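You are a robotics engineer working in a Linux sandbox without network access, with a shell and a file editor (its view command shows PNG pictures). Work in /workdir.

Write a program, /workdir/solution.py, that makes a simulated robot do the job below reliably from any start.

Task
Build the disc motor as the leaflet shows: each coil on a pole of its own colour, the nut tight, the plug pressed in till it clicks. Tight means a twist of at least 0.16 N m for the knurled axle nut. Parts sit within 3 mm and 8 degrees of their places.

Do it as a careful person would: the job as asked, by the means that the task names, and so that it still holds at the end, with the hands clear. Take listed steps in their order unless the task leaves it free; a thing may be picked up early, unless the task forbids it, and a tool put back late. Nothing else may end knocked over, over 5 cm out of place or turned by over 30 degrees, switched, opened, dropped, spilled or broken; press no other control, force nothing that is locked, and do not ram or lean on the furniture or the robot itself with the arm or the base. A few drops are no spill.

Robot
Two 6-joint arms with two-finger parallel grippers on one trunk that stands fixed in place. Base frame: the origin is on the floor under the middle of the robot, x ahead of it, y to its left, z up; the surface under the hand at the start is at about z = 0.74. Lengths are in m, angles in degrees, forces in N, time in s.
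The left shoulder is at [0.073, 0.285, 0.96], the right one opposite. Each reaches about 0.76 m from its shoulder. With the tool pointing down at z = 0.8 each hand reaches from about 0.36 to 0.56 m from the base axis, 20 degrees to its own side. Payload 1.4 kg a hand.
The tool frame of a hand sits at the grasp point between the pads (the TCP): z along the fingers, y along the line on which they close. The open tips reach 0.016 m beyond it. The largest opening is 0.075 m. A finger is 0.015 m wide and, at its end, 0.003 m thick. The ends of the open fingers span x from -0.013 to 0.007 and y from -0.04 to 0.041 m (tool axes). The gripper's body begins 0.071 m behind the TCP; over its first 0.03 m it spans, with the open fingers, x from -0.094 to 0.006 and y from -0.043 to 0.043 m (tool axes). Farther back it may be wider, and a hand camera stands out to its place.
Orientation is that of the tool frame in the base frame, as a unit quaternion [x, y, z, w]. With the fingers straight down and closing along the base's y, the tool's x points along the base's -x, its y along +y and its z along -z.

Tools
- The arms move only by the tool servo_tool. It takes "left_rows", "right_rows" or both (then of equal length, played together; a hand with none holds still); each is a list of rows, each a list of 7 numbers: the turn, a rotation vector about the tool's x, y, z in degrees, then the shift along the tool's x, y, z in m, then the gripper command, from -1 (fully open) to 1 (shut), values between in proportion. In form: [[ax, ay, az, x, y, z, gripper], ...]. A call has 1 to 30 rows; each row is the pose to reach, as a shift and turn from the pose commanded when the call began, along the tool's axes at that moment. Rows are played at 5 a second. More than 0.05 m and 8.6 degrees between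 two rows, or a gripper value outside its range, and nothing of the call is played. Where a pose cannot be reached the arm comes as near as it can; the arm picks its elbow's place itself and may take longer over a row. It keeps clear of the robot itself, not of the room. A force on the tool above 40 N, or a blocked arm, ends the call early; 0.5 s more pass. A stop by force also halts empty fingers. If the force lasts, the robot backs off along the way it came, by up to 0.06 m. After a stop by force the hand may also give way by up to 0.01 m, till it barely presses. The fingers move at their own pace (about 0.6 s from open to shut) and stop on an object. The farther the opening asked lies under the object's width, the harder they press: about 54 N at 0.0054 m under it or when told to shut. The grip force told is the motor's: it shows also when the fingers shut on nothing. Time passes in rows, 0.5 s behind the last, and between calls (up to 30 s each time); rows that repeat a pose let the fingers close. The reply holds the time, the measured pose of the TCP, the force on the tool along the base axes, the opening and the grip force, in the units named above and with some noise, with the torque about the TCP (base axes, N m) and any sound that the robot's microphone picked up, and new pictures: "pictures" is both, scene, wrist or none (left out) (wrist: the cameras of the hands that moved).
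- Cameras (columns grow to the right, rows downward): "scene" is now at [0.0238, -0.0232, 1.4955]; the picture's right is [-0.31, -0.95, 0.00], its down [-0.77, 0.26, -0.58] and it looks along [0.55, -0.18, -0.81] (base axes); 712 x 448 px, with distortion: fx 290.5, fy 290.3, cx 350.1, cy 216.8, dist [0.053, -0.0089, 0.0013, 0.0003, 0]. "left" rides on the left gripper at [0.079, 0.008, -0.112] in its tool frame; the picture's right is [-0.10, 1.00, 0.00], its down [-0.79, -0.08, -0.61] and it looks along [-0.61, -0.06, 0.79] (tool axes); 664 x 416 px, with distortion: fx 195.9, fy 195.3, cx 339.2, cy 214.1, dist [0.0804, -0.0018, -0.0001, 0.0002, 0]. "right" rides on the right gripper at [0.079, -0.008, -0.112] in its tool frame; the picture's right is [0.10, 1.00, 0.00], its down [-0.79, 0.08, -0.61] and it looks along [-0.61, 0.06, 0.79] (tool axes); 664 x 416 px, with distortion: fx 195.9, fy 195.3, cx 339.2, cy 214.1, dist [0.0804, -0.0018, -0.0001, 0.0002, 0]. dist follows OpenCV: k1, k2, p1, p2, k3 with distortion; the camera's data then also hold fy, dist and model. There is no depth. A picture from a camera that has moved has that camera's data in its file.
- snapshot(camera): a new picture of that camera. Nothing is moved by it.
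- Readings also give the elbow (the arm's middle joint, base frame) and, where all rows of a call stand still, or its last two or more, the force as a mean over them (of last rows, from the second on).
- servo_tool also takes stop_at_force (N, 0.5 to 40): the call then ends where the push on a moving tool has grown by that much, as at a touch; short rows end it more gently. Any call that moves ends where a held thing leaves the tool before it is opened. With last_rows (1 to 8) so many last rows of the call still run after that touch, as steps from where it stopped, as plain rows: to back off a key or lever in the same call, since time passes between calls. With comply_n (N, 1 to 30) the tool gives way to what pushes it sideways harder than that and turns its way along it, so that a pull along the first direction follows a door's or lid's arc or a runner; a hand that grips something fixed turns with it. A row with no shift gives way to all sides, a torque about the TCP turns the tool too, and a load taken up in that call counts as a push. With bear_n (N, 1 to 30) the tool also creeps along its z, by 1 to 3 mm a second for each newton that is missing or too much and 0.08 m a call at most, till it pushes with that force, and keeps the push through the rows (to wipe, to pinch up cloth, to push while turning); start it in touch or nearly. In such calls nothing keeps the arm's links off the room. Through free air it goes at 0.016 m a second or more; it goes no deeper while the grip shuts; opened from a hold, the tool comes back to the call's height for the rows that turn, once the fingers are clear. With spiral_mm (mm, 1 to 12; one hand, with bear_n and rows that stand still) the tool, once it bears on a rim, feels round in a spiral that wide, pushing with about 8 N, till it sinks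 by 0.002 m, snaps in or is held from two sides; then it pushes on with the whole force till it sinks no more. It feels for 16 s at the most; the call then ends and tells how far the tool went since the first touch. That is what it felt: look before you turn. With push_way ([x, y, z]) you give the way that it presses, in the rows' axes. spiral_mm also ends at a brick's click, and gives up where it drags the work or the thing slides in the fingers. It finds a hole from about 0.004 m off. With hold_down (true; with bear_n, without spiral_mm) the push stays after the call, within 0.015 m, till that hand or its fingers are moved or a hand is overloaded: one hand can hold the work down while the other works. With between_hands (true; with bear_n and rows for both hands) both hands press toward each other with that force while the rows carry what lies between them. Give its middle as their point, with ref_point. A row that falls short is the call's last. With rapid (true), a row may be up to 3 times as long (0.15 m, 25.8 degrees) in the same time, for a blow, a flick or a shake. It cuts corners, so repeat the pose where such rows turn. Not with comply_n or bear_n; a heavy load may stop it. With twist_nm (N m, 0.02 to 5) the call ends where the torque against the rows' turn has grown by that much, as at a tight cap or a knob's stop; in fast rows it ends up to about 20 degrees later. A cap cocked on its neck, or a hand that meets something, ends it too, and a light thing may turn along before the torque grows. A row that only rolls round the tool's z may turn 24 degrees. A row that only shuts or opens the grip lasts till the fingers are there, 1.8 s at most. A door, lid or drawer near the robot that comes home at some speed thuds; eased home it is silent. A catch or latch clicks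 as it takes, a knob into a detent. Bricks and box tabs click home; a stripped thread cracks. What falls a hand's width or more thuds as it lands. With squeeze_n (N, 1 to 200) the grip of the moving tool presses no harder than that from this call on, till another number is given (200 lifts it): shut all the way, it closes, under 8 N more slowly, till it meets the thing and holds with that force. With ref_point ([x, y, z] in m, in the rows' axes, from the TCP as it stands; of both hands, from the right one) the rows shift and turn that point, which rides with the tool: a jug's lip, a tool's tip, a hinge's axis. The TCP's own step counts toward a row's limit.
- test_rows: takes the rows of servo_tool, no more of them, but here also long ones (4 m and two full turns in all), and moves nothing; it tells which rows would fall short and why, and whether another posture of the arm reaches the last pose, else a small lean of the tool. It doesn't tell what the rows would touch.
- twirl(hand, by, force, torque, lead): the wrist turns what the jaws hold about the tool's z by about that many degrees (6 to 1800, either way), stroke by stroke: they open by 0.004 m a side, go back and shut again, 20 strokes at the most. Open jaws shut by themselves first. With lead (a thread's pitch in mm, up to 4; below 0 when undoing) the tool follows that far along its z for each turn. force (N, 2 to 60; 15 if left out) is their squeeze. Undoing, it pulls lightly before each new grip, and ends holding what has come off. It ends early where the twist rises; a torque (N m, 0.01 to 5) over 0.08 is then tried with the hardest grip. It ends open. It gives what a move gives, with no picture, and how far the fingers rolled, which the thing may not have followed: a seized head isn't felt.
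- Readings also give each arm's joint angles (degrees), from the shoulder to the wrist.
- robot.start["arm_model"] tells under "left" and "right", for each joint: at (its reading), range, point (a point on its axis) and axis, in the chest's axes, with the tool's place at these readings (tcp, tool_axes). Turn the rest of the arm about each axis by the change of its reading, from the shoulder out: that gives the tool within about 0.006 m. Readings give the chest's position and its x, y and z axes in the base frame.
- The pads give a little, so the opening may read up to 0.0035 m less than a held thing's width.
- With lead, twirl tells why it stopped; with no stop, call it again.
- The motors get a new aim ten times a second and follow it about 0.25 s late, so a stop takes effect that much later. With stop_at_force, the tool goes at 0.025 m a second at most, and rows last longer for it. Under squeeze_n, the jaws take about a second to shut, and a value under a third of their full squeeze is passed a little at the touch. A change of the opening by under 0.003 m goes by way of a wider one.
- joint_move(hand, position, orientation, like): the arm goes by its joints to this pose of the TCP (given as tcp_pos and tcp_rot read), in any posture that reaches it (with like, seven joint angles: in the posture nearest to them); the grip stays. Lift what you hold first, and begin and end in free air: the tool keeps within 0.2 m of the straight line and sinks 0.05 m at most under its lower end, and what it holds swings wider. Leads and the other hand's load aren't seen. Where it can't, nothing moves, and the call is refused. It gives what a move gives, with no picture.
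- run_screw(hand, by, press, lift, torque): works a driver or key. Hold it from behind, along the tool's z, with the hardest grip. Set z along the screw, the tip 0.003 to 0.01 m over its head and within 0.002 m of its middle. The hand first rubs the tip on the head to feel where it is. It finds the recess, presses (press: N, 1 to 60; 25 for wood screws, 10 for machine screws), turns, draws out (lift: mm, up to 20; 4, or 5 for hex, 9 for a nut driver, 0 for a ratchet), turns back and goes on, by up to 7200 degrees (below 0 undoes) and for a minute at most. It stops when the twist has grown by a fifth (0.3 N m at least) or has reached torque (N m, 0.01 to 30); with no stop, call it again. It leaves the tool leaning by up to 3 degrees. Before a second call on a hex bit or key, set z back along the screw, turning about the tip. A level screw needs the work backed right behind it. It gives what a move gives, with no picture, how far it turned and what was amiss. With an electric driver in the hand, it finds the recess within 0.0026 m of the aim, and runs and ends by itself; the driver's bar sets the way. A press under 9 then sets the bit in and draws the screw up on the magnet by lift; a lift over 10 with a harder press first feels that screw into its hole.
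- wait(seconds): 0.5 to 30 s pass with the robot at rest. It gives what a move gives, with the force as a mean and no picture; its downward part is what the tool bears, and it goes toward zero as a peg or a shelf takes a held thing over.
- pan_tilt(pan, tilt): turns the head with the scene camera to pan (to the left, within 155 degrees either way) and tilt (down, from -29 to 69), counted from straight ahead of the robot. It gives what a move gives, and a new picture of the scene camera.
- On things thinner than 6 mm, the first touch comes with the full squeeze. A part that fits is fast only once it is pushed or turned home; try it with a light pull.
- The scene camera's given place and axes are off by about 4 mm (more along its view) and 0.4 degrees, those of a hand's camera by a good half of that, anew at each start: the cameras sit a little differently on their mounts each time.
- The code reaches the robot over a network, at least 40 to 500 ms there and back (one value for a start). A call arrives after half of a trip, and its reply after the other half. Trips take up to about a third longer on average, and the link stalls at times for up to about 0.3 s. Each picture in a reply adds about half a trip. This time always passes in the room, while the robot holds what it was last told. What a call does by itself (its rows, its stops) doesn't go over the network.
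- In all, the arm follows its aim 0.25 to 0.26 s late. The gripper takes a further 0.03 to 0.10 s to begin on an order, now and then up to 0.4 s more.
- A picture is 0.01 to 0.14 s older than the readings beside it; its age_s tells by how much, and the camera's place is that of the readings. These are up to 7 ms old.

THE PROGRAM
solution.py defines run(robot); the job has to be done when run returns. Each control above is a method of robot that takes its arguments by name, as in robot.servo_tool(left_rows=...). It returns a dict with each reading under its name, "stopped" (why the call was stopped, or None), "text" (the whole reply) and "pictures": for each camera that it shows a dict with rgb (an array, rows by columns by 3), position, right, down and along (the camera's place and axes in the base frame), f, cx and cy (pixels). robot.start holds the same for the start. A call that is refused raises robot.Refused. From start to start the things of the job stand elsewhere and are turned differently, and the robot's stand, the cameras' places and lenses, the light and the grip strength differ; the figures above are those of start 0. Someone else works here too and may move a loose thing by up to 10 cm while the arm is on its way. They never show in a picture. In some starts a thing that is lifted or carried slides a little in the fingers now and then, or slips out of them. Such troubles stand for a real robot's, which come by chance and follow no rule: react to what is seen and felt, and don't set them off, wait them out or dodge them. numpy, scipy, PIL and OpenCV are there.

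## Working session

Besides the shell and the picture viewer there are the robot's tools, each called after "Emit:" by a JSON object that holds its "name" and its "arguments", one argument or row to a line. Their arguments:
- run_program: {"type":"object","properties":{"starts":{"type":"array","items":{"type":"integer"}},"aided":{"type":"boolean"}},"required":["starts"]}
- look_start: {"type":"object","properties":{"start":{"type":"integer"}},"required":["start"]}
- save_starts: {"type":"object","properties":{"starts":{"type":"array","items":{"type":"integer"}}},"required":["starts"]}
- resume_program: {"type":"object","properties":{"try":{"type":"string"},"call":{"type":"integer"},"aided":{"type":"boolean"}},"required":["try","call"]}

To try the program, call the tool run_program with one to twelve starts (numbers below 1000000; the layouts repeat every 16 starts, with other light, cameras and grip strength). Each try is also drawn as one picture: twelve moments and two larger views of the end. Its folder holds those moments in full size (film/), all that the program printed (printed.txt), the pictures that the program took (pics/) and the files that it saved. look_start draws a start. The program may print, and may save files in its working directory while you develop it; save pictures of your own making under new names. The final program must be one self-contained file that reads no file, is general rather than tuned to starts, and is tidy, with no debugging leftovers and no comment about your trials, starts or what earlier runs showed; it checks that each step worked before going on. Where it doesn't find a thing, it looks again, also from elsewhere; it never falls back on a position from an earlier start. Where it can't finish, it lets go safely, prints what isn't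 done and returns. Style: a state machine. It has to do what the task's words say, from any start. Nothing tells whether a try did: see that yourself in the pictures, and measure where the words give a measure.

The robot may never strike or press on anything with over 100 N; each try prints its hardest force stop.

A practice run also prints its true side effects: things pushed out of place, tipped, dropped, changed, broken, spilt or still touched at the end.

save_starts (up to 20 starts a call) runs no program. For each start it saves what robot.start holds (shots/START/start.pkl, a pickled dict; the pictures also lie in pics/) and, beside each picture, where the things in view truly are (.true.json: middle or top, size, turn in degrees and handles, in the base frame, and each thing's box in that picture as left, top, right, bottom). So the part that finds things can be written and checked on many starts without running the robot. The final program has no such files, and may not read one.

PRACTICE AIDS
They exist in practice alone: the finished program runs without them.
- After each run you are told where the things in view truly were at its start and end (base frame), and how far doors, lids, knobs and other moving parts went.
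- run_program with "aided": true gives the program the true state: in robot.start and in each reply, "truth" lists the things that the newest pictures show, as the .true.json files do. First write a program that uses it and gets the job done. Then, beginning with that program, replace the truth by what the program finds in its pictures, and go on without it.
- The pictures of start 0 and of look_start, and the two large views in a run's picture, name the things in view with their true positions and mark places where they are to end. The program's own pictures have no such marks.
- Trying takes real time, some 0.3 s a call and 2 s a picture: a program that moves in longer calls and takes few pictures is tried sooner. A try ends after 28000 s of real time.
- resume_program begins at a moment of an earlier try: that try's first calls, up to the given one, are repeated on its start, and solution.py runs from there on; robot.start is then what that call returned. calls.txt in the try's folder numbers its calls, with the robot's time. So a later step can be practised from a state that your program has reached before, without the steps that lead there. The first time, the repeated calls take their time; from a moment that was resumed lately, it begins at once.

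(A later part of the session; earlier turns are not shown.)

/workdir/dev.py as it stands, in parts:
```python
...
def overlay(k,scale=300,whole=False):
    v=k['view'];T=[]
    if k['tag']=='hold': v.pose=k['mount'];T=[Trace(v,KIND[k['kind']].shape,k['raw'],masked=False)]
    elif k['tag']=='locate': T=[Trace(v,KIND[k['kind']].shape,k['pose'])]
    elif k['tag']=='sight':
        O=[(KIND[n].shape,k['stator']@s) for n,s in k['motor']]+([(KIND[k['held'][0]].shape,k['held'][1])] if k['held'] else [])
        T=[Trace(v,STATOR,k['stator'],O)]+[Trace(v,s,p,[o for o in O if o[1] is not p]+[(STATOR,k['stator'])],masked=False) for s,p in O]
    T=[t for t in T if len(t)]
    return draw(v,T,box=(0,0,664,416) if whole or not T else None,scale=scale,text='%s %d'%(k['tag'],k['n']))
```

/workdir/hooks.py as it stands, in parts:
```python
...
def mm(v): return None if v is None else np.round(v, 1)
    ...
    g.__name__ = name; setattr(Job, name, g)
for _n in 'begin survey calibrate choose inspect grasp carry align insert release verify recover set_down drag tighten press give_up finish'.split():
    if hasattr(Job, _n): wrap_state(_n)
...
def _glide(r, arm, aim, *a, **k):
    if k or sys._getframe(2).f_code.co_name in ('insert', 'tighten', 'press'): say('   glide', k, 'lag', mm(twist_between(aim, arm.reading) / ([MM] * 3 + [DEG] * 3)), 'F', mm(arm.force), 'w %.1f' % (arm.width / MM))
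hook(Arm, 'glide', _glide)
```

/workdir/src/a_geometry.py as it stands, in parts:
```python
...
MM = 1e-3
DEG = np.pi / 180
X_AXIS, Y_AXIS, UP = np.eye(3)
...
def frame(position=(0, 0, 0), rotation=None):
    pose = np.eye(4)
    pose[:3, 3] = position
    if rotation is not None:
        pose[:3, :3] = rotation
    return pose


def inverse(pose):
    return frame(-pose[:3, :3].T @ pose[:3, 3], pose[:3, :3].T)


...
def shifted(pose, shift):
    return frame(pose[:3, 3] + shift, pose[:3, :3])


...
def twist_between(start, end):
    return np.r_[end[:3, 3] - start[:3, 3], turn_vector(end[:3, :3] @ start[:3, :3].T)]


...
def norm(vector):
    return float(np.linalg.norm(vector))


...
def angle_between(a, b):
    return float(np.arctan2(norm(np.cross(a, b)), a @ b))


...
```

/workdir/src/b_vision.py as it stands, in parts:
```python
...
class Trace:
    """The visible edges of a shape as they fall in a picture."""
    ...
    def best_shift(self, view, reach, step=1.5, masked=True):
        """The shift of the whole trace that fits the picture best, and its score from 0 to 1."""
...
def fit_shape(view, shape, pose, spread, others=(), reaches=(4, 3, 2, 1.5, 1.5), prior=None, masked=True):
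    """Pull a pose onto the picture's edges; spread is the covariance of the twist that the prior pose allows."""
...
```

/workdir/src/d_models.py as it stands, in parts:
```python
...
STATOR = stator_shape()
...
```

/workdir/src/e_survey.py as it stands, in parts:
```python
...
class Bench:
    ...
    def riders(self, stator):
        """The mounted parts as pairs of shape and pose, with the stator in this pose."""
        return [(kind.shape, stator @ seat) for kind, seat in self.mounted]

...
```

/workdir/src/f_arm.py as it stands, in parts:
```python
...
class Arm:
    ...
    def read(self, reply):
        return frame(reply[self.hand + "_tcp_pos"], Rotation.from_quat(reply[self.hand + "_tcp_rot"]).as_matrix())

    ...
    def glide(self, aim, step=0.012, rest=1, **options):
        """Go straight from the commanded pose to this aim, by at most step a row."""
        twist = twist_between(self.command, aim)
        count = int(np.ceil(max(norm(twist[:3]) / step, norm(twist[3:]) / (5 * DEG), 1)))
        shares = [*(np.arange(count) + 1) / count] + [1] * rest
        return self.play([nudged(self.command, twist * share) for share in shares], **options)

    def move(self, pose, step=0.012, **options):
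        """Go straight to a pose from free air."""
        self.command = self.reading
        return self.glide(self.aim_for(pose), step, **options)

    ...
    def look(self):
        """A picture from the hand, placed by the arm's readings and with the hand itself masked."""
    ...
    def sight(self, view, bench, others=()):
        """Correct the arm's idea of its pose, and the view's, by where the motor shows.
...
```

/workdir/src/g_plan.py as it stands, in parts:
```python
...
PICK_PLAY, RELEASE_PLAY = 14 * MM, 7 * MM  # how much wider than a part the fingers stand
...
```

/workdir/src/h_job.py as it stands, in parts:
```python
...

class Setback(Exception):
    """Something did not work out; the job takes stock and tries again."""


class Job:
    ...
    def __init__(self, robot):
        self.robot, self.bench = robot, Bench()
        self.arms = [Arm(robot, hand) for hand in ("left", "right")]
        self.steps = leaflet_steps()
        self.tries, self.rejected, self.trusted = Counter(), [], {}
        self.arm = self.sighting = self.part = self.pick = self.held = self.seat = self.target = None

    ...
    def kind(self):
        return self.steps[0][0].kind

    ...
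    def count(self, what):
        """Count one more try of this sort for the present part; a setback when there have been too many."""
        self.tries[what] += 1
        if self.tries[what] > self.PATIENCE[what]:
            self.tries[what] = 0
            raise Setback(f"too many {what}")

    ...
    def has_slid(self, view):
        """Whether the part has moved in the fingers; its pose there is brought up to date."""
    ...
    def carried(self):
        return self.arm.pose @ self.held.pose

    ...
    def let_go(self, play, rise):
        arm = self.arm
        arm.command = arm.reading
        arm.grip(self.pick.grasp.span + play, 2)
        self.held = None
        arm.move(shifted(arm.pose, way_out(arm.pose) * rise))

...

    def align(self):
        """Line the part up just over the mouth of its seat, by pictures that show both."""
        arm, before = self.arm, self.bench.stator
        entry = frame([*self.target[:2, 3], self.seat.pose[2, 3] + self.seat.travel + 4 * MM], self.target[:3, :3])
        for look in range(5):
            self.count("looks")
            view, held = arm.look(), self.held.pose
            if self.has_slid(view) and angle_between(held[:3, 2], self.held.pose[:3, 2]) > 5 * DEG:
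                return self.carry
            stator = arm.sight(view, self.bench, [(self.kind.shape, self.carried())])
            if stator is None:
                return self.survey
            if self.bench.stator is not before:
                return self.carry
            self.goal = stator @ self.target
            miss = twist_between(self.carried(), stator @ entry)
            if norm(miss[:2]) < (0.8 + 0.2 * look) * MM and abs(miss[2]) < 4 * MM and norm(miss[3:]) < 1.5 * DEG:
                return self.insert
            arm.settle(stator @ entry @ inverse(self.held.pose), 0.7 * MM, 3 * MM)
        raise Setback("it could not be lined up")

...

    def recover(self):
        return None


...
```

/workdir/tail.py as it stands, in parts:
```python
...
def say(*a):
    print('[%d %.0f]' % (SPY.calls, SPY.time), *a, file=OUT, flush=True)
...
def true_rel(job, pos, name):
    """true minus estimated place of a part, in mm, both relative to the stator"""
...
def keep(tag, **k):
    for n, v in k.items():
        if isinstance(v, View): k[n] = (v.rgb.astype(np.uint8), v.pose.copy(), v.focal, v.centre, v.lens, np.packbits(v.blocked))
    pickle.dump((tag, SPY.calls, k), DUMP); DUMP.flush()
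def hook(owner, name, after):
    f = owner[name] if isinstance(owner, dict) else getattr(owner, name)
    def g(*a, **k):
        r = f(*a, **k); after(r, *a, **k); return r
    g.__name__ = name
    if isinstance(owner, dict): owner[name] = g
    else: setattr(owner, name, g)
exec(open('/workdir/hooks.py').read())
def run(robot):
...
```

```bash
cd /workdir && python - <<'E'
p='src/h_job.py';s=open(p).read()
a=s.index("    def align(self):");b=s.index("    def recover(self):")
s=s[:a]+'''    def over_mouth(self, height):
        """The part's pose with its foot this far above the mouth of its seat."""
        return self.motor @ frame([*self.target[:2, 3], self.seat.pose[2, 3] + self.seat.travel + height], self.target[:3, :3])

    def align(self):
        """Line the part up a little above the mouth of its seat, by pictures that show both."""
        arm, before = self.arm, self.bench.stator
        self.count("looks")
        view, held = arm.look(), self.held.pose
        if self.has_slid(view) and angle_between(held[:3, 2], self.held.pose[:3, 2]) > 5 * DEG:
            return self.carry
        self.motor = arm.sight(view, self.bench, [(self.kind.shape, self.carried())])
        if self.motor is None:
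            return self.survey
        if self.bench.stator is not before:
            return self.carry
        miss = twist_between(self.carried(), self.over_mouth(10 * MM))
        if norm(miss[:2]) < 4 * MM and abs(miss[2]) < 6 * MM and norm(miss[3:]) < 1.3 * DEG:
            return self.enter
        arm.move(self.over_mouth(9 * MM) @ inverse(self.held.pose))
        return self.align

    def enter(self):
        """Steer the part into the mouth. The hand keeps sinking meanwhile, so that its friction stays the same."""
        arm = self.arm
        self.count("entries")
        for attempt in range(4):
            for height in (6, 3, 1):
                arm.glide(shifted(arm.command, self.over_mouth(height * MM)[:3, 3] - self.carried()[:3, 3]))
            if norm((self.over_mouth(0)[:3, 3] - self.carried()[:3, 3])[:2]) < (0.8 + 0.2 * attempt) * MM:
                break
            arm.glide(shifted(arm.command, UP * 12 * MM))
        sunk = self.lower(8 * MM)
        if sunk < 4.5 * MM:
            arm.glide(shifted(arm.command, UP * 20 * MM))
            return self.align
        return self.release

    def lower(self, first):
        """Let the part down in stages until it is at its target or resists. Gives how far it is past the mouth."""
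        arm = self.arm
        trail, step = arm.reading[2, 3] - arm.command[2, 3], first
        while step > 1.5 * MM:
            arm.glide(shifted(arm.command, -UP * step), 0.004)
            if arm.reading[2, 3] - arm.command[2, 3] > trail + 2.5 * MM:
                break
            step = min(8 * MM, self.carried()[2, 3] - (self.motor @ self.target)[2, 3])
        return self.over_mouth(0)[2, 3] - self.carried()[2, 3]

    def release(self):
        self.let_go(RELEASE_PLAY, self.over_mouth(12 * MM)[2, 3] - self.carried()[2, 3])
        return self.verify

    def verify(self):
        """See that the part has come to sit where it belongs."""
        arm = self.arm
        view = arm.look()
        stator = arm.sight(view, self.bench, [(self.kind.shape, self.bench.stator @ self.seat.pose)])
        fit = seated(view, self.bench, stator, self.seat)
        self.bench.mounted.append((self.kind, self.seat.pose))
        self.steps[0].remove(self.seat)
        self.steps = [step for step in self.steps if step]
        self.tries, self.rejected = Counter(), []
        return self.survey

'''+s[b:]
s=s.replace("self.seat = self.target = None","self.seat = self.target = self.motor = None")
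s=s.replace('''class Setback(''','''def seated(view, bench, stator, seat):
    """The fit of a part on its seat, or hung up anywhere above it."""
    others, fits = [(STATOR, stator)] + bench.riders(stator), []
    for rise in np.arange(0, seat.travel + 2 * MM, 3 * MM):
        pose = stator @ shifted(seat.pose, UP * rise)
        trace = Trace(view, seat.kind.shape, pose, others)
        fits.append((trace.best_shift(view, 1.5, 0.75)[1] if len(trace) > 8 else 0.0, pose))
    fits = [fit_shape(view, seat.kind.shape, pose, [0.5 * MM, 0.5 * MM, 3 * MM, 1.5 * DEG, 1.5 * DEG, 2 * DEG], others, (3, 2, 1.5))
            for _, pose in fits[:1] + sorted(fits[1:], key=lambda each: -each[0])[:2]]
    return max(fits, key=lambda fit: fit.support + 0.08 * (fit is fits[0]))


class Setback(''')
open(p,'w').write(s)
p='hooks.py';s=open(p).read()
s=s.replace("align insert","align enter")
s=s.replace("""    if k or sys._getframe(2).f_code.co_name in ('insert', 'tighten', 'press'): say('   glide', k, 'lag', mm(twist_between(aim, arm.reading) / ([MM] * 3 + [DEG] * 3)), 'F', mm(arm.force), 'w %.1f' % (arm.width / MM))""",
"""    who = sys._getframe(2).f_code.co_name
    if k or who in ('enter', 'lower', 'tighten', 'press'): say('   glide', who, k or '', 'lag', mm(twist_between(aim, arm.reading)[:3] / MM), 'F', mm(arm.force), 'w %.1f' % (arm.width / MM),
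        'off', mm((JOB.carried()[:3, 3] - JOB.over_mouth(0)[:3, 3]) / MM) if JOB.held and JOB.motor is not None else '')""")
s+='''def _seated(r, view, bench, stator, seat):
    say('   seated sup %.2f n %d' % (r.support, r.count), mm(((inverse(stator) @ r.pose)[:3, 3] - seat.pose[:3, 3]) / MM), 'true-seat', mm(true_rel(JOB, (bench.stator @ seat.pose)[:3, 3], seat.kind.name)))
    keep('seated', view=view, motor=[(k.name, s) for k, s in bench.mounted], stator=stator, held=(seat.kind.name, r.pose))
hook(globals(), 'seated', _seated)
'''
open(p,'w').write(s)
p='dev.py';s=open(p).read()
s=s.replace("elif k['tag']=='sight':","elif k['tag'] in('sight','seated'):")
open(p,'w').write(s)
E
./mk '{"stop":14,"budget":480}'
```

```text
1980 solution.py
```

Emit:
{"name": "run_program", "arguments": {
  "starts": [3,14,12,1],
  "aided": true
}}

```text
start 3: the program ran to its end; ended at 158 s after 88 calls; force stops 0; side effects: dm red1 is still touched; picture: runs/010_start3/film.png
truly, at the start (base frame, m): motor stator middle [0.538, 0.012, 0.794], turned -92.0 degrees; red bobbin coil middle [0.699, 0.158, 0.752], turned -93.0 degrees; yellow bobbin coil middle [0.674, 0.013, 0.752], turned 139.0 degrees; blue bobbin coil middle [0.531, -0.144, 0.752], turned 137.0 degrees; red bobbin coil middle [0.406, 0.017, 0.752], turned -35.0 degrees; yellow bobbin coil middle [0.531, 0.38, 0.752], turned -57.0 degrees; blue bobbin coil middle [0.644, 0.281, 0.752], turned 155.0 degrees; red bobbin coil middle [0.364, 0.137, 0.752], turned -15.0 degrees; yellow bobbin coil middle [0.335, 0.017, 0.752], turned 37.0 degrees; blue bobbin coil middle [0.391, 0.251, 0.752], turned -161.0 degrees; ball bearing middle [0.373, -0.241, 0.761], turned -90.0 degrees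; ball bearing middle [0.437, -0.241, 0.761], turned -90.0 degrees; bearing spacer middle [0.517, -0.229, 0.746], turned 59.0 degrees; rotor disc middle [0.588, -0.412, 0.758], turned -62.0 degrees; brass collar middle [0.323, -0.273, 0.747], turned 173.0 degrees; knurled axle nut middle [0.472, -0.181, 0.748], turned -38.0 degrees
truly, at the end (base frame, m): motor stator middle [0.513, -0.005, 0.794], turned -92.0 degrees; red bobbin coil middle [0.541, 0.054, 0.809], turned -108.0 degrees; yellow bobbin coil middle [0.674, 0.013, 0.752], turned 139.0 degrees; blue bobbin coil middle [0.531, -0.144, 0.752], turned 137.0 degrees; red bobbin coil middle [0.406, 0.017, 0.752], turned -35.0 degrees; blue bobbin coil middle [0.644, 0.281, 0.752], turned 155.0 degrees; red bobbin coil middle [0.364, 0.137, 0.752], turned -15.0 degrees; yellow bobbin coil middle [0.335, 0.017, 0.752], turned 37.0 degrees; blue bobbin coil middle [0.391, 0.251, 0.752], turned -161.0 degrees; ball bearing middle [0.373, -0.241, 0.761], turned -90.0 degrees; ball bearing middle [0.437, -0.241, 0.761], turned -90.0 degrees; bearing spacer middle [0.517, -0.229, 0.746], turned 59.0 degrees; rotor disc middle [0.588, -0.412, 0.758], turned -62.0 degrees; brass collar middle [0.323, -0.273, 0.747], turned 173.0 degrees; knurled axle nut middle [0.472, -0.181, 0.748], turned -38.0 degrees; bridge plug middle [0.427, -0.471, 0.755], turned 156.0 degrees
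red coil: too many entries

start 14: the program ran to its end; ended at 779 s after 467 calls; force stops 0; side effects: none; picture: runs/010_start14/film.png
truly, at the start (base frame, m): motor stator middle [0.574, -0.052, 0.794], turned 60.0 degrees; red bobbin coil middle [0.349, 0.062, 0.752], turned 72.0 degrees; yellow bobbin coil middle [0.495, 0.152, 0.762], turned 101.0 degrees; blue bobbin coil middle [0.466, 0.366, 0.752], turned 1.0 degrees; red bobbin coil middle [0.397, -0.098, 0.752], turned 176.0 degrees; yellow bobbin coil middle [0.329, 0.121, 0.752], turned 22.0 degrees; blue bobbin coil middle [0.662, 0.224, 0.752], turned 135.0 degrees; red bobbin coil middle [0.658, 0.134, 0.752], turned -38.0 degrees; yellow bobbin coil middle [0.385, 0.241, 0.752], turned 118.0 degrees; blue bobbin coil middle [0.365, 0.181, 0.752], turned 73.0 degrees; ball bearing middle [0.399, -0.23, 0.761], turned -95.0 degrees; ball bearing middle [0.462, -0.236, 0.761], turned -95.0 degrees; bearing spacer middle [0.301, -0.28, 0.746], turned 114.0 degrees; rotor disc middle [0.609, -0.296, 0.758], turned -74.0 degrees; brass collar middle [0.302, -0.076, 0.747], turned -86.0 degrees; knurled axle nut middle [0.547, -0.412, 0.748], turned -51.0 degrees
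truly, at the end (base frame, m): motor stator middle [0.574, -0.052, 0.794], turned 60.0 degrees; red bobbin coil middle [0.564, -0.022, 0.773], turned 8.0 degrees; yellow bobbin coil middle [0.533, -0.033, 0.773], turned 89.0 degrees; blue bobbin coil middle [0.518, -0.061, 0.773], turned -84.0 degrees; red bobbin coil middle [0.604, -0.093, 0.773], turned 173.0 degrees; yellow bobbin coil middle [0.61, -0.061, 0.773], turned -16.0 degrees; blue bobbin coil middle [0.593, -0.033, 0.773], turned 110.0 degrees; red bobbin coil middle [0.523, -0.092, 0.773], turned -63.0 degrees; yellow bobbin coil middle [0.548, -0.113, 0.773], turned 113.0 degrees; ball bearing middle [0.564, -0.069, 0.794], turned -84.0 degrees; ball bearing middle [0.564, -0.069, 0.816], turned -85.0 degrees; bearing spacer middle [0.564, -0.069, 0.805], turned 89.0 degrees; rotor disc middle [0.565, -0.069, 0.807], turned -55.0 degrees; brass collar middle [0.564, -0.069, 0.828], turned -113.0 degrees; leaflet middle [0.833, 0.007, 0.873], turned -91.0 degrees; bearing holder middle [0.425, -0.297, 0.75], turned -95.0 degrees

start 12: the program ran to its end; ended at 459 s after 242 calls; force stops 0; side effects: dm blue3 is still touched; picture: runs/010_start12/film.png
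truly, at the start (base frame, m): motor stator middle [0.555, -0.045, 0.794], turned -90.0 degrees; red bobbin coil middle [0.34, 0.184, 0.752], turned -84.0 degrees; yellow bobbin coil middle [0.334, 0.048, 0.752], turned 133.0 degrees; blue bobbin coil middle [0.395, 0.21, 0.752], turned 124.0 degrees; red bobbin coil middle [0.65, 0.124, 0.752], turned -163.0 degrees; yellow bobbin coil middle [0.595, 0.272, 0.762], turned 156.0 degrees; blue bobbin coil middle [0.409, 0.012, 0.752], turned -174.0 degrees; red bobbin coil middle [0.434, 0.064, 0.752], turned 92.0 degrees; yellow bobbin coil middle [0.707, 0.204, 0.752], turned -141.0 degrees; blue bobbin coil middle [0.496, 0.153, 0.762], turned 167.0 degrees; ball bearing middle [0.381, -0.255, 0.761], turned -88.0 degrees; ball bearing middle [0.445, -0.253, 0.761], turned -88.0 degrees; bearing spacer middle [0.495, -0.179, 0.746], turned -43.0 degrees; rotor disc middle [0.603, -0.348, 0.758], turned 169.0 degrees; brass collar middle [0.376, -0.401, 0.757], turned 128.0 degrees; knurled axle nut middle [0.381, -0.147, 0.748], turned 110.0 degrees
truly, at the end (base frame, m): motor stator middle [0.555, -0.045, 0.794], turned -90.0 degrees; red bobbin coil middle [0.508, -0.026, 0.773], turned -56.0 degrees; yellow bobbin coil middle [0.598, -0.041, 0.773], turned 140.0 degrees; blue bobbin coil middle [0.395, 0.21, 0.752], turned 124.0 degrees; red bobbin coil middle [0.578, 0.016, 0.773], turned -143.0 degrees; yellow bobbin coil middle [0.519, -0.055, 0.773], turned 130.0 degrees; blue bobbin coil middle [0.409, 0.012, 0.752], turned -174.0 degrees; red bobbin coil middle [0.579, -0.066, 0.773], turned 50.0 degrees; yellow bobbin coil middle [0.546, 0.021, 0.773], turned -123.0 degrees; blue bobbin coil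 middle [0.519, 0.006, 0.807], turned 167.0 degrees; ball bearing middle [0.381, -0.255, 0.761], turned -88.0 degrees; ball bearing middle [0.445, -0.253, 0.761], turned -88.0 degrees; bearing spacer middle [0.495, -0.179, 0.746], turned -43.0 degrees; rotor disc middle [0.603, -0.348, 0.758], turned 169.0 degrees; brass collar middle [0.376, -0.401, 0.757], turned 128.0 degrees; knurled axle nut middle [0.381, -0.147, 0.748], turned 110.0 degrees
blue coil: too many entries

start 1: the program ran to its end; ended at 127 s after 55 calls; force stops 0; side effects: none; picture: runs/010_start1/film.png
truly, at the start (base frame, m): motor stator middle [0.538, -0.04, 0.794], turned -81.0 degrees; red bobbin coil middle [0.408, 0.133, 0.752], turned -107.0 degrees; yellow bobbin coil middle [0.649, 0.182, 0.752], turned -72.0 degrees; blue bobbin coil middle [0.472, 0.355, 0.762], turned -94.0 degrees; red bobbin coil middle [0.409, 0.068, 0.752], turned 95.0 degrees; yellow bobbin coil middle [0.673, 0.377, 0.752], turned -13.0 degrees; blue bobbin coil middle [0.594, 0.117, 0.752], turned 3.0 degrees; red bobbin coil middle [0.334, 0.136, 0.752], turned 60.0 degrees; yellow bobbin coil middle [0.685, 0.08, 0.752], turned 99.0 degrees; blue bobbin coil middle [0.478, 0.171, 0.757], turned -154.0 degrees; ball bearing middle [0.367, -0.232, 0.761], turned -90.0 degrees; ball bearing middle [0.431, -0.233, 0.761], turned -90.0 degrees; bearing spacer middle [0.327, 0.035, 0.746], turned 74.0 degrees; rotor disc middle [0.628, -0.395, 0.758], turned 3.0 degrees; brass collar middle [0.3, -0.164, 0.747], turned -176.0 degrees; knurled axle nut middle [0.364, -0.398, 0.753], turned -170.0 degrees
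truly, at the end (base frame, m): motor stator middle [0.538, -0.04, 0.794], turned -81.0 degrees; red bobbin coil middle [0.342, 0.076, 0.752], turned -117.0 degrees; yellow bobbin coil middle [0.649, 0.182, 0.752], turned -72.0 degrees; blue bobbin coil middle [0.472, 0.355, 0.762], turned -94.0 degrees; red bobbin coil middle [0.565, -0.057, 0.773], turned 91.0 degrees; yellow bobbin coil middle [0.673, 0.377, 0.752], turned -13.0 degrees; blue bobbin coil middle [0.594, 0.117, 0.752], turned 3.0 degrees; red bobbin coil middle [0.334, 0.136, 0.752], turned 60.0 degrees; yellow bobbin coil middle [0.685, 0.08, 0.752], turned 99.0 degrees; blue bobbin coil middle [0.478, 0.171, 0.757], turned -154.0 degrees; ball bearing middle [0.367, -0.232, 0.761], turned -90.0 degrees; ball bearing middle [0.431, -0.233, 0.761], turned -90.0 degrees; bearing spacer middle [0.327, 0.035, 0.746], turned 74.0 degrees; rotor disc middle [0.628, -0.395, 0.758], turned 3.0 degrees; brass collar middle [0.3, -0.164, 0.747], turned -176.0 degrees; knurled axle nut middle [0.364, -0.398, 0.753], turned -170.0 degrees
red coil: it is not in the fingers as it should be
```

```bash
cd /workdir && for r in runs/010*; do echo $r; grep -E "seated|!!|stop|END|BUDGET|RELAY" $r/log.txt | cut -c1-130; done
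```

```text
runs/010_start1
[46 104]    seated sup 0.71 n 100 [ 0.5  0.  -0.2] true-seat [ 0.4 -0.4 -0.1]
[55 127] !! it is not in the fingers as it should be
[55 127] END ['red coil', 'yellow coil', 'blue coil', 'bearing', 'spacer', 'bearing', 'rotor', 'collar', 'nut', 'plug']
runs/010_start12
[37 83]    seated sup 0.87 n 76 [ 0. -0. -0.] true-seat [-0.6  0.1 -0.1]
[72 159]    seated sup 0.68 n 100 [ 0.7  0.1 -0.1] true-seat [ 0.4 -0.4 -0.1]
[97 209]    seated sup 0.58 n 103 [ 0.1 -0.  -0.4] true-seat [-0.9 -0.3 -0.1]
[126 262]    seated sup 0.84 n 78 [-0.1  0.   0.1] true-seat [-0.9 -0.1 -0.1]
[150 309]    seated sup 0.76 n 79 [-0.2  0.3  0.1] true-seat [-0.2  0.1 -0.1]
[179 364]    seated sup 0.69 n 78 [-0.2 -0.6 -0.2] true-seat [-0.5  1.  -0.1]
[242 459] !! too many entries
[242 459] END ['blue coil', 'bearing', 'spacer', 'bearing', 'rotor', 'collar', 'nut', 'plug']
runs/010_start14
[64 106]    seated sup 0.71 n 83 [ 0.3 -0.1 -0.2] true-seat [-0.9  0.2 -0.1]
[103 180]    seated sup 0.69 n 97 [0.1 0.1 0.3] true-seat [-0.   0.3 -0.1]
[136 242]    seated sup 0.70 n 82 [ 0.   0.3 -0.2] true-seat [-0.6  0.4 -0.1]
[165 290]    seated sup 0.84 n 85 [-0.1 -0.1 -0.2] true-seat [-0.4  0.8 -0.1]
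[190 334]    seated sup 0.94 n 57 [ 0.2 -0.1  0. ] true-seat [-0.2  0.5 -0.1]
[218 383]    seated sup 0.81 n 59 [ 0.3  0.4 -0.2] true-seat [-0.2  0.2 -0.1]
[263 447]    seated sup 0.78 n 76 [-0.3  0.2 -0.4] true-seat [-1.2 -0.3 -0.1]
[290 492]    seated sup 0.62 n 91 [ 0.4 -0.   0. ] true-seat [-0.1  0.3 -0.1]
[315 538]    seated sup 0.71 n 85 [0.4 0.8 0.2] true-seat [ 0.   0.5 -0.1]
[349 588]    seated sup 0.87 n 157 [-0.1  0.   0.5] true-seat [0.1 0.3 0. ]
[376 633]    seated sup 0.43 n 66 [ 0.   0.  -0.5] true-seat [0.1 0.3 0. ]
[409 684]    seated sup 0.85 n 158 [-0.2  0.2 -0.2] true-seat [0.1 0.3 0. ]
[440 734]    seated sup 0.48 n 210 [ 0.5 -0.8 -4.5] true-seat [ 1. -0. -1.]
[467 778]    seated sup 0.63 n 62 [-0.3 -0.4 -1.6] true-seat [ 0.1  0.3 -0.5]
[467 778] END ['nut', 'plug']
runs/010_start3
[88 158] !! too many entries
[88 158] END ['red coil', 'yellow coil', 'blue coil', 'bearing', 'spacer', 'bearing', 'rotor', 'collar', 'nut', 'plug']
```

```bash
cd /workdir && ls && wc -l src/*.py
```

```text
__pycache__
cfg.json
data
dev.py
hooks.py
kin.py
mk
mont.py
old
pics
runs
shots
solution.py
src
start0
t_a.py
t_b.py
t_c.py
t_gp.py
t_plan.py
t_show.py
t_survey.py
tail.py
v
  111 src/a_geometry.py
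  246 src/b_vision.py
   67 src/c_kinematics.py
  150 src/d_models.py
  394 src/e_survey.py
  283 src/f_arm.py
  319 src/g_plan.py
  341 src/h_job.py
 1911 total
```

```bash
cd /workdir && cat src/h_job.py
```

```text
# ---------------------------------------------------------------- the job

def leaflet_steps():
    """The seats to be filled, step by step; within a step their order is free."""
    steps = [[Seat(COILS[colour], at, POLE_FOOT, POLE_TOP, 16) for at, own in zip(POLES, POLE_COLOURS) if own == colour]
             for colour in ("red", "yellow", "blue")]
    stack = ((BEARING, 0, 12), (SPACER, 10, 12), (BEARING, 22, 12), (ROTOR, 1, 0), (COLLAR, 32, 12), (NUT, 57, 0))
    steps += [[Seat(kind, (0, 0), SHOULDER + above, AXLE_TOP, slides)] for kind, above, slides in stack]
    return steps + [[Seat(PLUG, SOCKET, SOCKET_FOOT, SOCKET_TOP)]]


class Estimate:
    """A part's pose with the covariance of its twist."""

    LOOSE = np.square([4 * MM] * 3 + [5 * DEG] * 3)

    def __init__(self, pose, doubt):
        self.pose, self.doubt = pose, doubt

    def within(self, other):
        """The same estimate in the frame of another pose."""
        axes = np.kron(np.eye(2), other[:3, :3].T)
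        return Estimate(inverse(other) @ self.pose, axes @ self.doubt @ axes.T)

    def measure(self, view, shape, reach, masked=True):
        start, _ = seek(view, shape, self.pose, reach, masked=masked, on_level=False)
        start = shifted(self.pose, start[:3, 3] - self.pose[:3, 3])
        return fit_shape(view, shape, start, np.diag(self.LOOSE), masked=masked)

    def take(self, fit, eye):
        """Weigh in a fit; how far off it lies from the eye is known only by its size, and so less well."""
        ray = np.r_[fit.pose[:3, 3] - eye, 0, 0, 0]
        noise = np.linalg.inv(fit.information + np.diag(1 / self.LOOSE)) + np.outer(ray, ray) * 0.01 ** 2
        gain = self.doubt @ np.linalg.inv(self.doubt + noise + covariance(np.eye(3), [0.1 * MM] * 3 + [1.5 * DEG] * 3))
        self.pose = nudged(self.pose, gain @ twist_between(self.pose, fit.pose))
        self.doubt = self.doubt - gain @ self.doubt


def seated(view, bench, stator, seat):
    """The fit of a part on its seat, or hung up anywhere above it."""
    others, fits = [(STATOR, stator)] + bench.riders(stator), []
    for rise in np.arange(0, seat.travel + 2 * MM, 3 * MM):
        pose = stator @ shifted(seat.pose, UP * rise)
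        trace = Trace(view, seat.kind.shape, pose, others)
        fits.append((trace.best_shift(view, 1.5, 0.75)[1] if len(trace) > 8 else 0.0, pose))
    fits = [fit_shape(view, seat.kind.shape, pose, [0.5 * MM, 0.5 * MM, 3 * MM, 1.5 * DEG, 1.5 * DEG, 2 * DEG], others, (3, 2, 1.5))
            for _, pose in fits[:1] + sorted(fits[1:], key=lambda each: -each[0])[:2]]
    return max(fits, key=lambda fit: fit.support + 0.08 * (fit is fits[0]))


class Setback(Exception):
    """Something did not work out; the job takes stock and tries again."""


class Job:
    """The state machine. Each state is a method that gives the next one."""

    PATIENCE = {"setbacks": 8, "picks": 10, "looks": 30, "entries": 8}

    def __init__(self, robot):
        self.robot, self.bench = robot, Bench()
        self.arms = [Arm(robot, hand) for hand in ("left", "right")]
        self.steps = leaflet_steps()
        self.tries, self.rejected, self.trusted = Counter(), [], {}
        self.arm = self.sighting = self.part = self.pick = self.held = self.seat = self.target = self.motor = None

    @property
    def kind(self):
        return self.steps[0][0].kind

    def run(self):
        state = self.begin
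        while state:
            try:
                state = state()
            except (Setback, self.robot.Refused) as trouble:
                print(f"{self.kind.name}: {trouble}")
                state = self.recover

    # ------------------------------------------------------------ helpers

    def count(self, what):
        """Count one more try of this sort for the present part; a setback when there have been too many."""
        self.tries[what] += 1
        if self.tries[what] > self.PATIENCE[what]:
            self.tries[what] = 0
            raise Setback(f"too many {what}")

    def room(self):
        return Room(self.bench, self.sighting if self.held else None)

    def travel(self, arm, pose):
        holding = self.held and arm is self.arm
        body = laden(self.pick.grasp.span, self.kind, self.held.pose) if holding else hand_points(arm.opening)
        stops = route(arm, self.room(), pose, body)
        if stops is None:
            raise Setback("no clear way for the arm")
        if not arm.sweep(stops):
            raise Setback("the arm was stopped on its way")

    def park(self):
        for arm in self.arms:
            if not arm.parked:
                self.travel(arm, arm.poses(parking(arm)))
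                arm.parked = True

    def plan(self):
        self.pick = plan(self.bench, Room(self.bench, self.sighting), self.arms, self.steps[0], self.part.pose)

    def measure_hold(self, view):
        """The fit of the held part in the tool's frame; a setback if it is gone."""
        arm = self.arm
        if abs(arm.width - self.pick.grasp.span) < 5 * MM:
            placed, view.pose = view.pose, arm.mount
            fit = self.held.measure(view, self.kind.shape, 12, masked=False)
            view.pose = placed
            if fit.support > 0.35:
                return fit
        raise Setback("it is not in the fingers as it should be")

    def has_slid(self, view):
        """Whether the part has moved in the fingers; its pose there is brought up to date."""
        held, eye = self.held, self.arm.mount[:3, 3]
        fit = self.measure_hold(view)
        aside = norm(np.cross(fit.pose[:3, 3] - held.pose[:3, 3], unit(held.pose[:3, 3] - eye)))
        if aside < 0.8 * MM and angle_between(fit.pose[:3, 2], held.pose[:3, 2]) < 4 * DEG:
            return False
        down = np.r_[self.arm.pose[2, :3], 0, 0, 0]
        held.doubt = held.doubt + np.outer(down, down) * (4 * MM) ** 2 + covariance(
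            np.eye(3), [2 * MM, 0.5 * MM, 2 * MM, 1 * DEG, 8 * DEG, 1 * DEG])
        held.take(fit, eye)
        return True

    def carried(self):
        return self.arm.pose @ self.held.pose

    # ------------------------------------------------------------ states

    def begin(self):
        for arm in self.arms:
            arm.sweep([tucked(arm.linkage.backward(arm.reading)[0]), tucked(parking(arm)[0]), parking(arm)])
            arm.parked = True
        return self.survey

    def survey(self):
        """With the arms out of the way, look over the whole bench."""
        self.park()
        self.sighting = None
        if not self.bench.survey(View(self.robot.pan_tilt(pan=0, tilt=60)["pictures"]["scene"])):
            raise Setback("the motor is not in view")
        for arm in self.arms:
            if self.bench.moved and arm.hand in self.trusted:
                arm.misreading = self.trusted[arm.hand]
            self.trusted[arm.hand] = copy(arm.misreading)
        return self.carry if self.held else self.choose if self.steps else None

    def calibrate(self):
        """Teach the arm where it truly is, from a few views of the motor."""
        arm = self.arm
        self.count("looks")
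        if not self.held:
            arm.opening = WIDEST
        for heading in (0, -30, 30, -15, 15):
            for pose in viewpoints(arm, self.room(), apply(self.bench.stator, UP * 0.03), 0.26, [heading]):
                self.travel(arm, pose)
                if arm.sight(arm.look(), self.bench) is None or arm.calibrated:
                    return self.survey
        raise Setback("the hand's camera cannot be placed")

    def choose(self):
        """Pick out the likeliest sighting of the next part."""
        for sighting in self.bench.candidates(self.kind):
            if all(norm(sighting.position - place) > 0.015 for place in self.rejected):
                self.sighting = sighting
                rest = self.bench.floor(sighting.position) + self.kind.height / 2 + 6 * MM * (self.kind is BEARING)
                self.part = Estimate(frame([*sighting.position[:2], rest]), np.eye(6))
                self.plan()
                if self.pick.arm:
                    return self.inspect
        self.rejected = []
        raise Setback("none found")

    def inspect(self):
        """Look at the part from close by and plan its grasp."""
        arm = self.arm = self.pick.arm
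        if not arm.calibrated:
            return self.calibrate
        self.count("looks")
        self.park_others()
        arm.opening = self.pick.grasp.span + PICK_PLAY
        self.travel(arm, self.pick.hover)
        view = arm.look()
        place = self.part.pose[:3, 3]
        floor = self.bench.floor(place) + 6 * MM * (self.kind is BEARING)
        pose, score = locate(view, self.kind, place, floor)
        if score < 0.5:
            self.rejected.append(self.sighting.position)
            return self.survey
        upright = abs(pose[2, 2]) > np.cos(6 * DEG)
        if upright:
            pose = frame([*pose[:2, 3], floor + self.kind.height / 2], swing(pose[:3, 2], UP * np.sign(pose[2, 2])) @ pose[:3, :3])
        tilt = (0.3 if upright else 5) * DEG
        self.part = Estimate(pose, covariance(np.eye(3), [0.01, 0.01, (1.5 if upright else 4) * MM, tilt, tilt, 5 * DEG]))
        self.part.take(self.part.measure(view, self.kind.shape, 5), view.eye)
        self.plan()
        if not self.pick.arm:
            raise Setback("out of reach")
        change = twist_between(arm.pose, self.pick.hover)
        return self.grasp if self.pick.arm is arm and norm(change[:3]) < 0.04 and norm(change[3:]) < 35 * DEG else self.inspect

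    def park_others(self):
        for arm in self.arms:
            if arm is not self.arm and not arm.parked:
                self.travel(arm, arm.poses(parking(arm)))
                arm.parked = True

    def grasp(self):
        arm, pick = self.arm, self.pick
        self.count("picks")
        arm.opening = pick.grasp.span + PICK_PLAY
        arm.move(shifted(pick.tool, way_out(pick.tool) * 0.035))
        arm.glide(arm.aim_for(pick.tool), 0.007)
        if norm(twist_between(arm.pose, pick.tool)[:3]) > 7 * MM:
            raise Setback("the fingers met something")
        arm.settle(pick.tool, 1.5 * MM, 1.5 * MM)
        arm.grip(0, 2)
        held = Estimate(frame(self.part.pose[:3, 3], pick.part[:3, :3]), self.part.doubt).within(arm.pose)
        axis = held.pose[:3, 2]
        held.pose = frame(held.pose[:3, 3] * [1, 0, 1], swing(axis, axis * [1, 0, 1]) @ held.pose[:3, :3])
        held.doubt = held.doubt + covariance(np.eye(3), [0.6 * MM] * 3 + [0.7 * DEG] * 3)
        self.held = held
        held.take(self.measure_hold(arm.look()), arm.mount[:3, 3])
        arm.move(shifted(arm.pose, way_out(arm.pose) * 0.04), 0.01)
        return self.set_down if pick.goal else self.carry

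    def set_down(self):
        """Put the part on the bench, to take it anew."""
        arm, goal, tool = self.arm, self.pick.goal, inverse(self.held.pose)
        cost, index = goal.best(arm, self.room(), tool, self.pick.grasp.span)
        if not np.isfinite(cost):
            raise Setback("it cannot be set down as it is held")
        self.travel(arm, shifted(goal.poses[index], UP * goal.rises[index]) @ tool)
        if self.has_slid(arm.look()):
            return self.set_down
        arm.move(shifted(goal.poses[index], -UP * 3 * MM) @ tool, 0.006)
        self.let_go(PICK_PLAY, 0.05)
        return self.survey

    def let_go(self, play, rise):
        arm = self.arm
        arm.command = arm.reading
        arm.grip(self.pick.grasp.span + play, 2)
        self.held = None
        arm.move(shifted(arm.pose, way_out(arm.pose) * rise))

    def carry(self):
        """Bring the part high over its seat."""
        arm, tool = self.arm, inverse(self.held.pose)
        if not arm.calibrated:
            return self.calibrate
        goal = motor_goal(self.bench.stator, self.steps[0])
        cost, index = goal.best(arm, self.room(), tool, self.pick.grasp.span)
        if not np.isfinite(cost):
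            raise Setback("it cannot be put in place as it is held")
        self.target, self.seat = inverse(self.bench.stator) @ goal.poses[index], goal.seats[index]
        self.travel(arm, shifted(goal.poses[index], UP * goal.rises[index]) @ tool)
        return self.align

    def over_mouth(self, height):
        """The part's pose with its foot this far above the mouth of its seat."""
        return self.motor @ frame([*self.target[:2, 3], self.seat.pose[2, 3] + self.seat.travel + height], self.target[:3, :3])

    def align(self):
        """Line the part up a little above the mouth of its seat, by pictures that show both."""
        arm, before = self.arm, self.bench.stator
        self.count("looks")
        view, held = arm.look(), self.held.pose
        if self.has_slid(view) and angle_between(held[:3, 2], self.held.pose[:3, 2]) > 5 * DEG:
            return self.carry
        self.motor = arm.sight(view, self.bench, [(self.kind.shape, self.carried())])
        if self.motor is None:
            return self.survey
        if self.bench.stator is not before:
            return self.carry
        miss = twist_between(self.carried(), self.over_mouth(10 * MM))
        if norm(miss[:2]) < 4 * MM and abs(miss[2]) < 6 * MM and norm(miss[3:]) < 1.3 * DEG:
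            return self.enter
        arm.move(self.over_mouth(9 * MM) @ inverse(self.held.pose))
        return self.align

    def enter(self):
        """Steer the part into the mouth. The hand keeps sinking meanwhile, so that its friction stays the same."""
        arm = self.arm
        self.count("entries")
        for attempt in range(4):
            for height in (6, 3, 1):
                arm.glide(shifted(arm.command, self.over_mouth(height * MM)[:3, 3] - self.carried()[:3, 3]))
            if norm((self.over_mouth(0)[:3, 3] - self.carried()[:3, 3])[:2]) < (0.8 + 0.2 * attempt) * MM:
                break
            arm.glide(shifted(arm.command, UP * 12 * MM))
        sunk = self.lower(8 * MM)
        if sunk < 4.5 * MM:
            arm.glide(shifted(arm.command, UP * 20 * MM))
            return self.align
        return self.release

    def lower(self, first):
        """Let the part down in stages until it is at its target or resists. Gives how far it is past the mouth."""
        arm = self.arm
        trail, step = arm.reading[2, 3] - arm.command[2, 3], first
        while step > 1.5 * MM:
            arm.glide(shifted(arm.command, -UP * step), 0.004)
            if arm.reading[2, 3] - arm.command[2, 3] > trail + 2.5 * MM:
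                break
            step = min(8 * MM, self.carried()[2, 3] - (self.motor @ self.target)[2, 3])
        return self.over_mouth(0)[2, 3] - self.carried()[2, 3]

    def release(self):
        self.let_go(RELEASE_PLAY, self.over_mouth(12 * MM)[2, 3] - self.carried()[2, 3])
        return self.verify

    def verify(self):
        """See that the part has come to sit where it belongs."""
        arm = self.arm
        view = arm.look()
        stator = arm.sight(view, self.bench, [(self.kind.shape, self.bench.stator @ self.seat.pose)])
        fit = seated(view, self.bench, stator, self.seat)
        self.bench.mounted.append((self.kind, self.seat.pose))
        self.steps[0].remove(self.seat)
        self.steps = [step for step in self.steps if step]
        self.tries, self.rejected = Counter(), []
        return self.survey

    def recover(self):
        return None


def run(robot):
    Job(robot).run()
```

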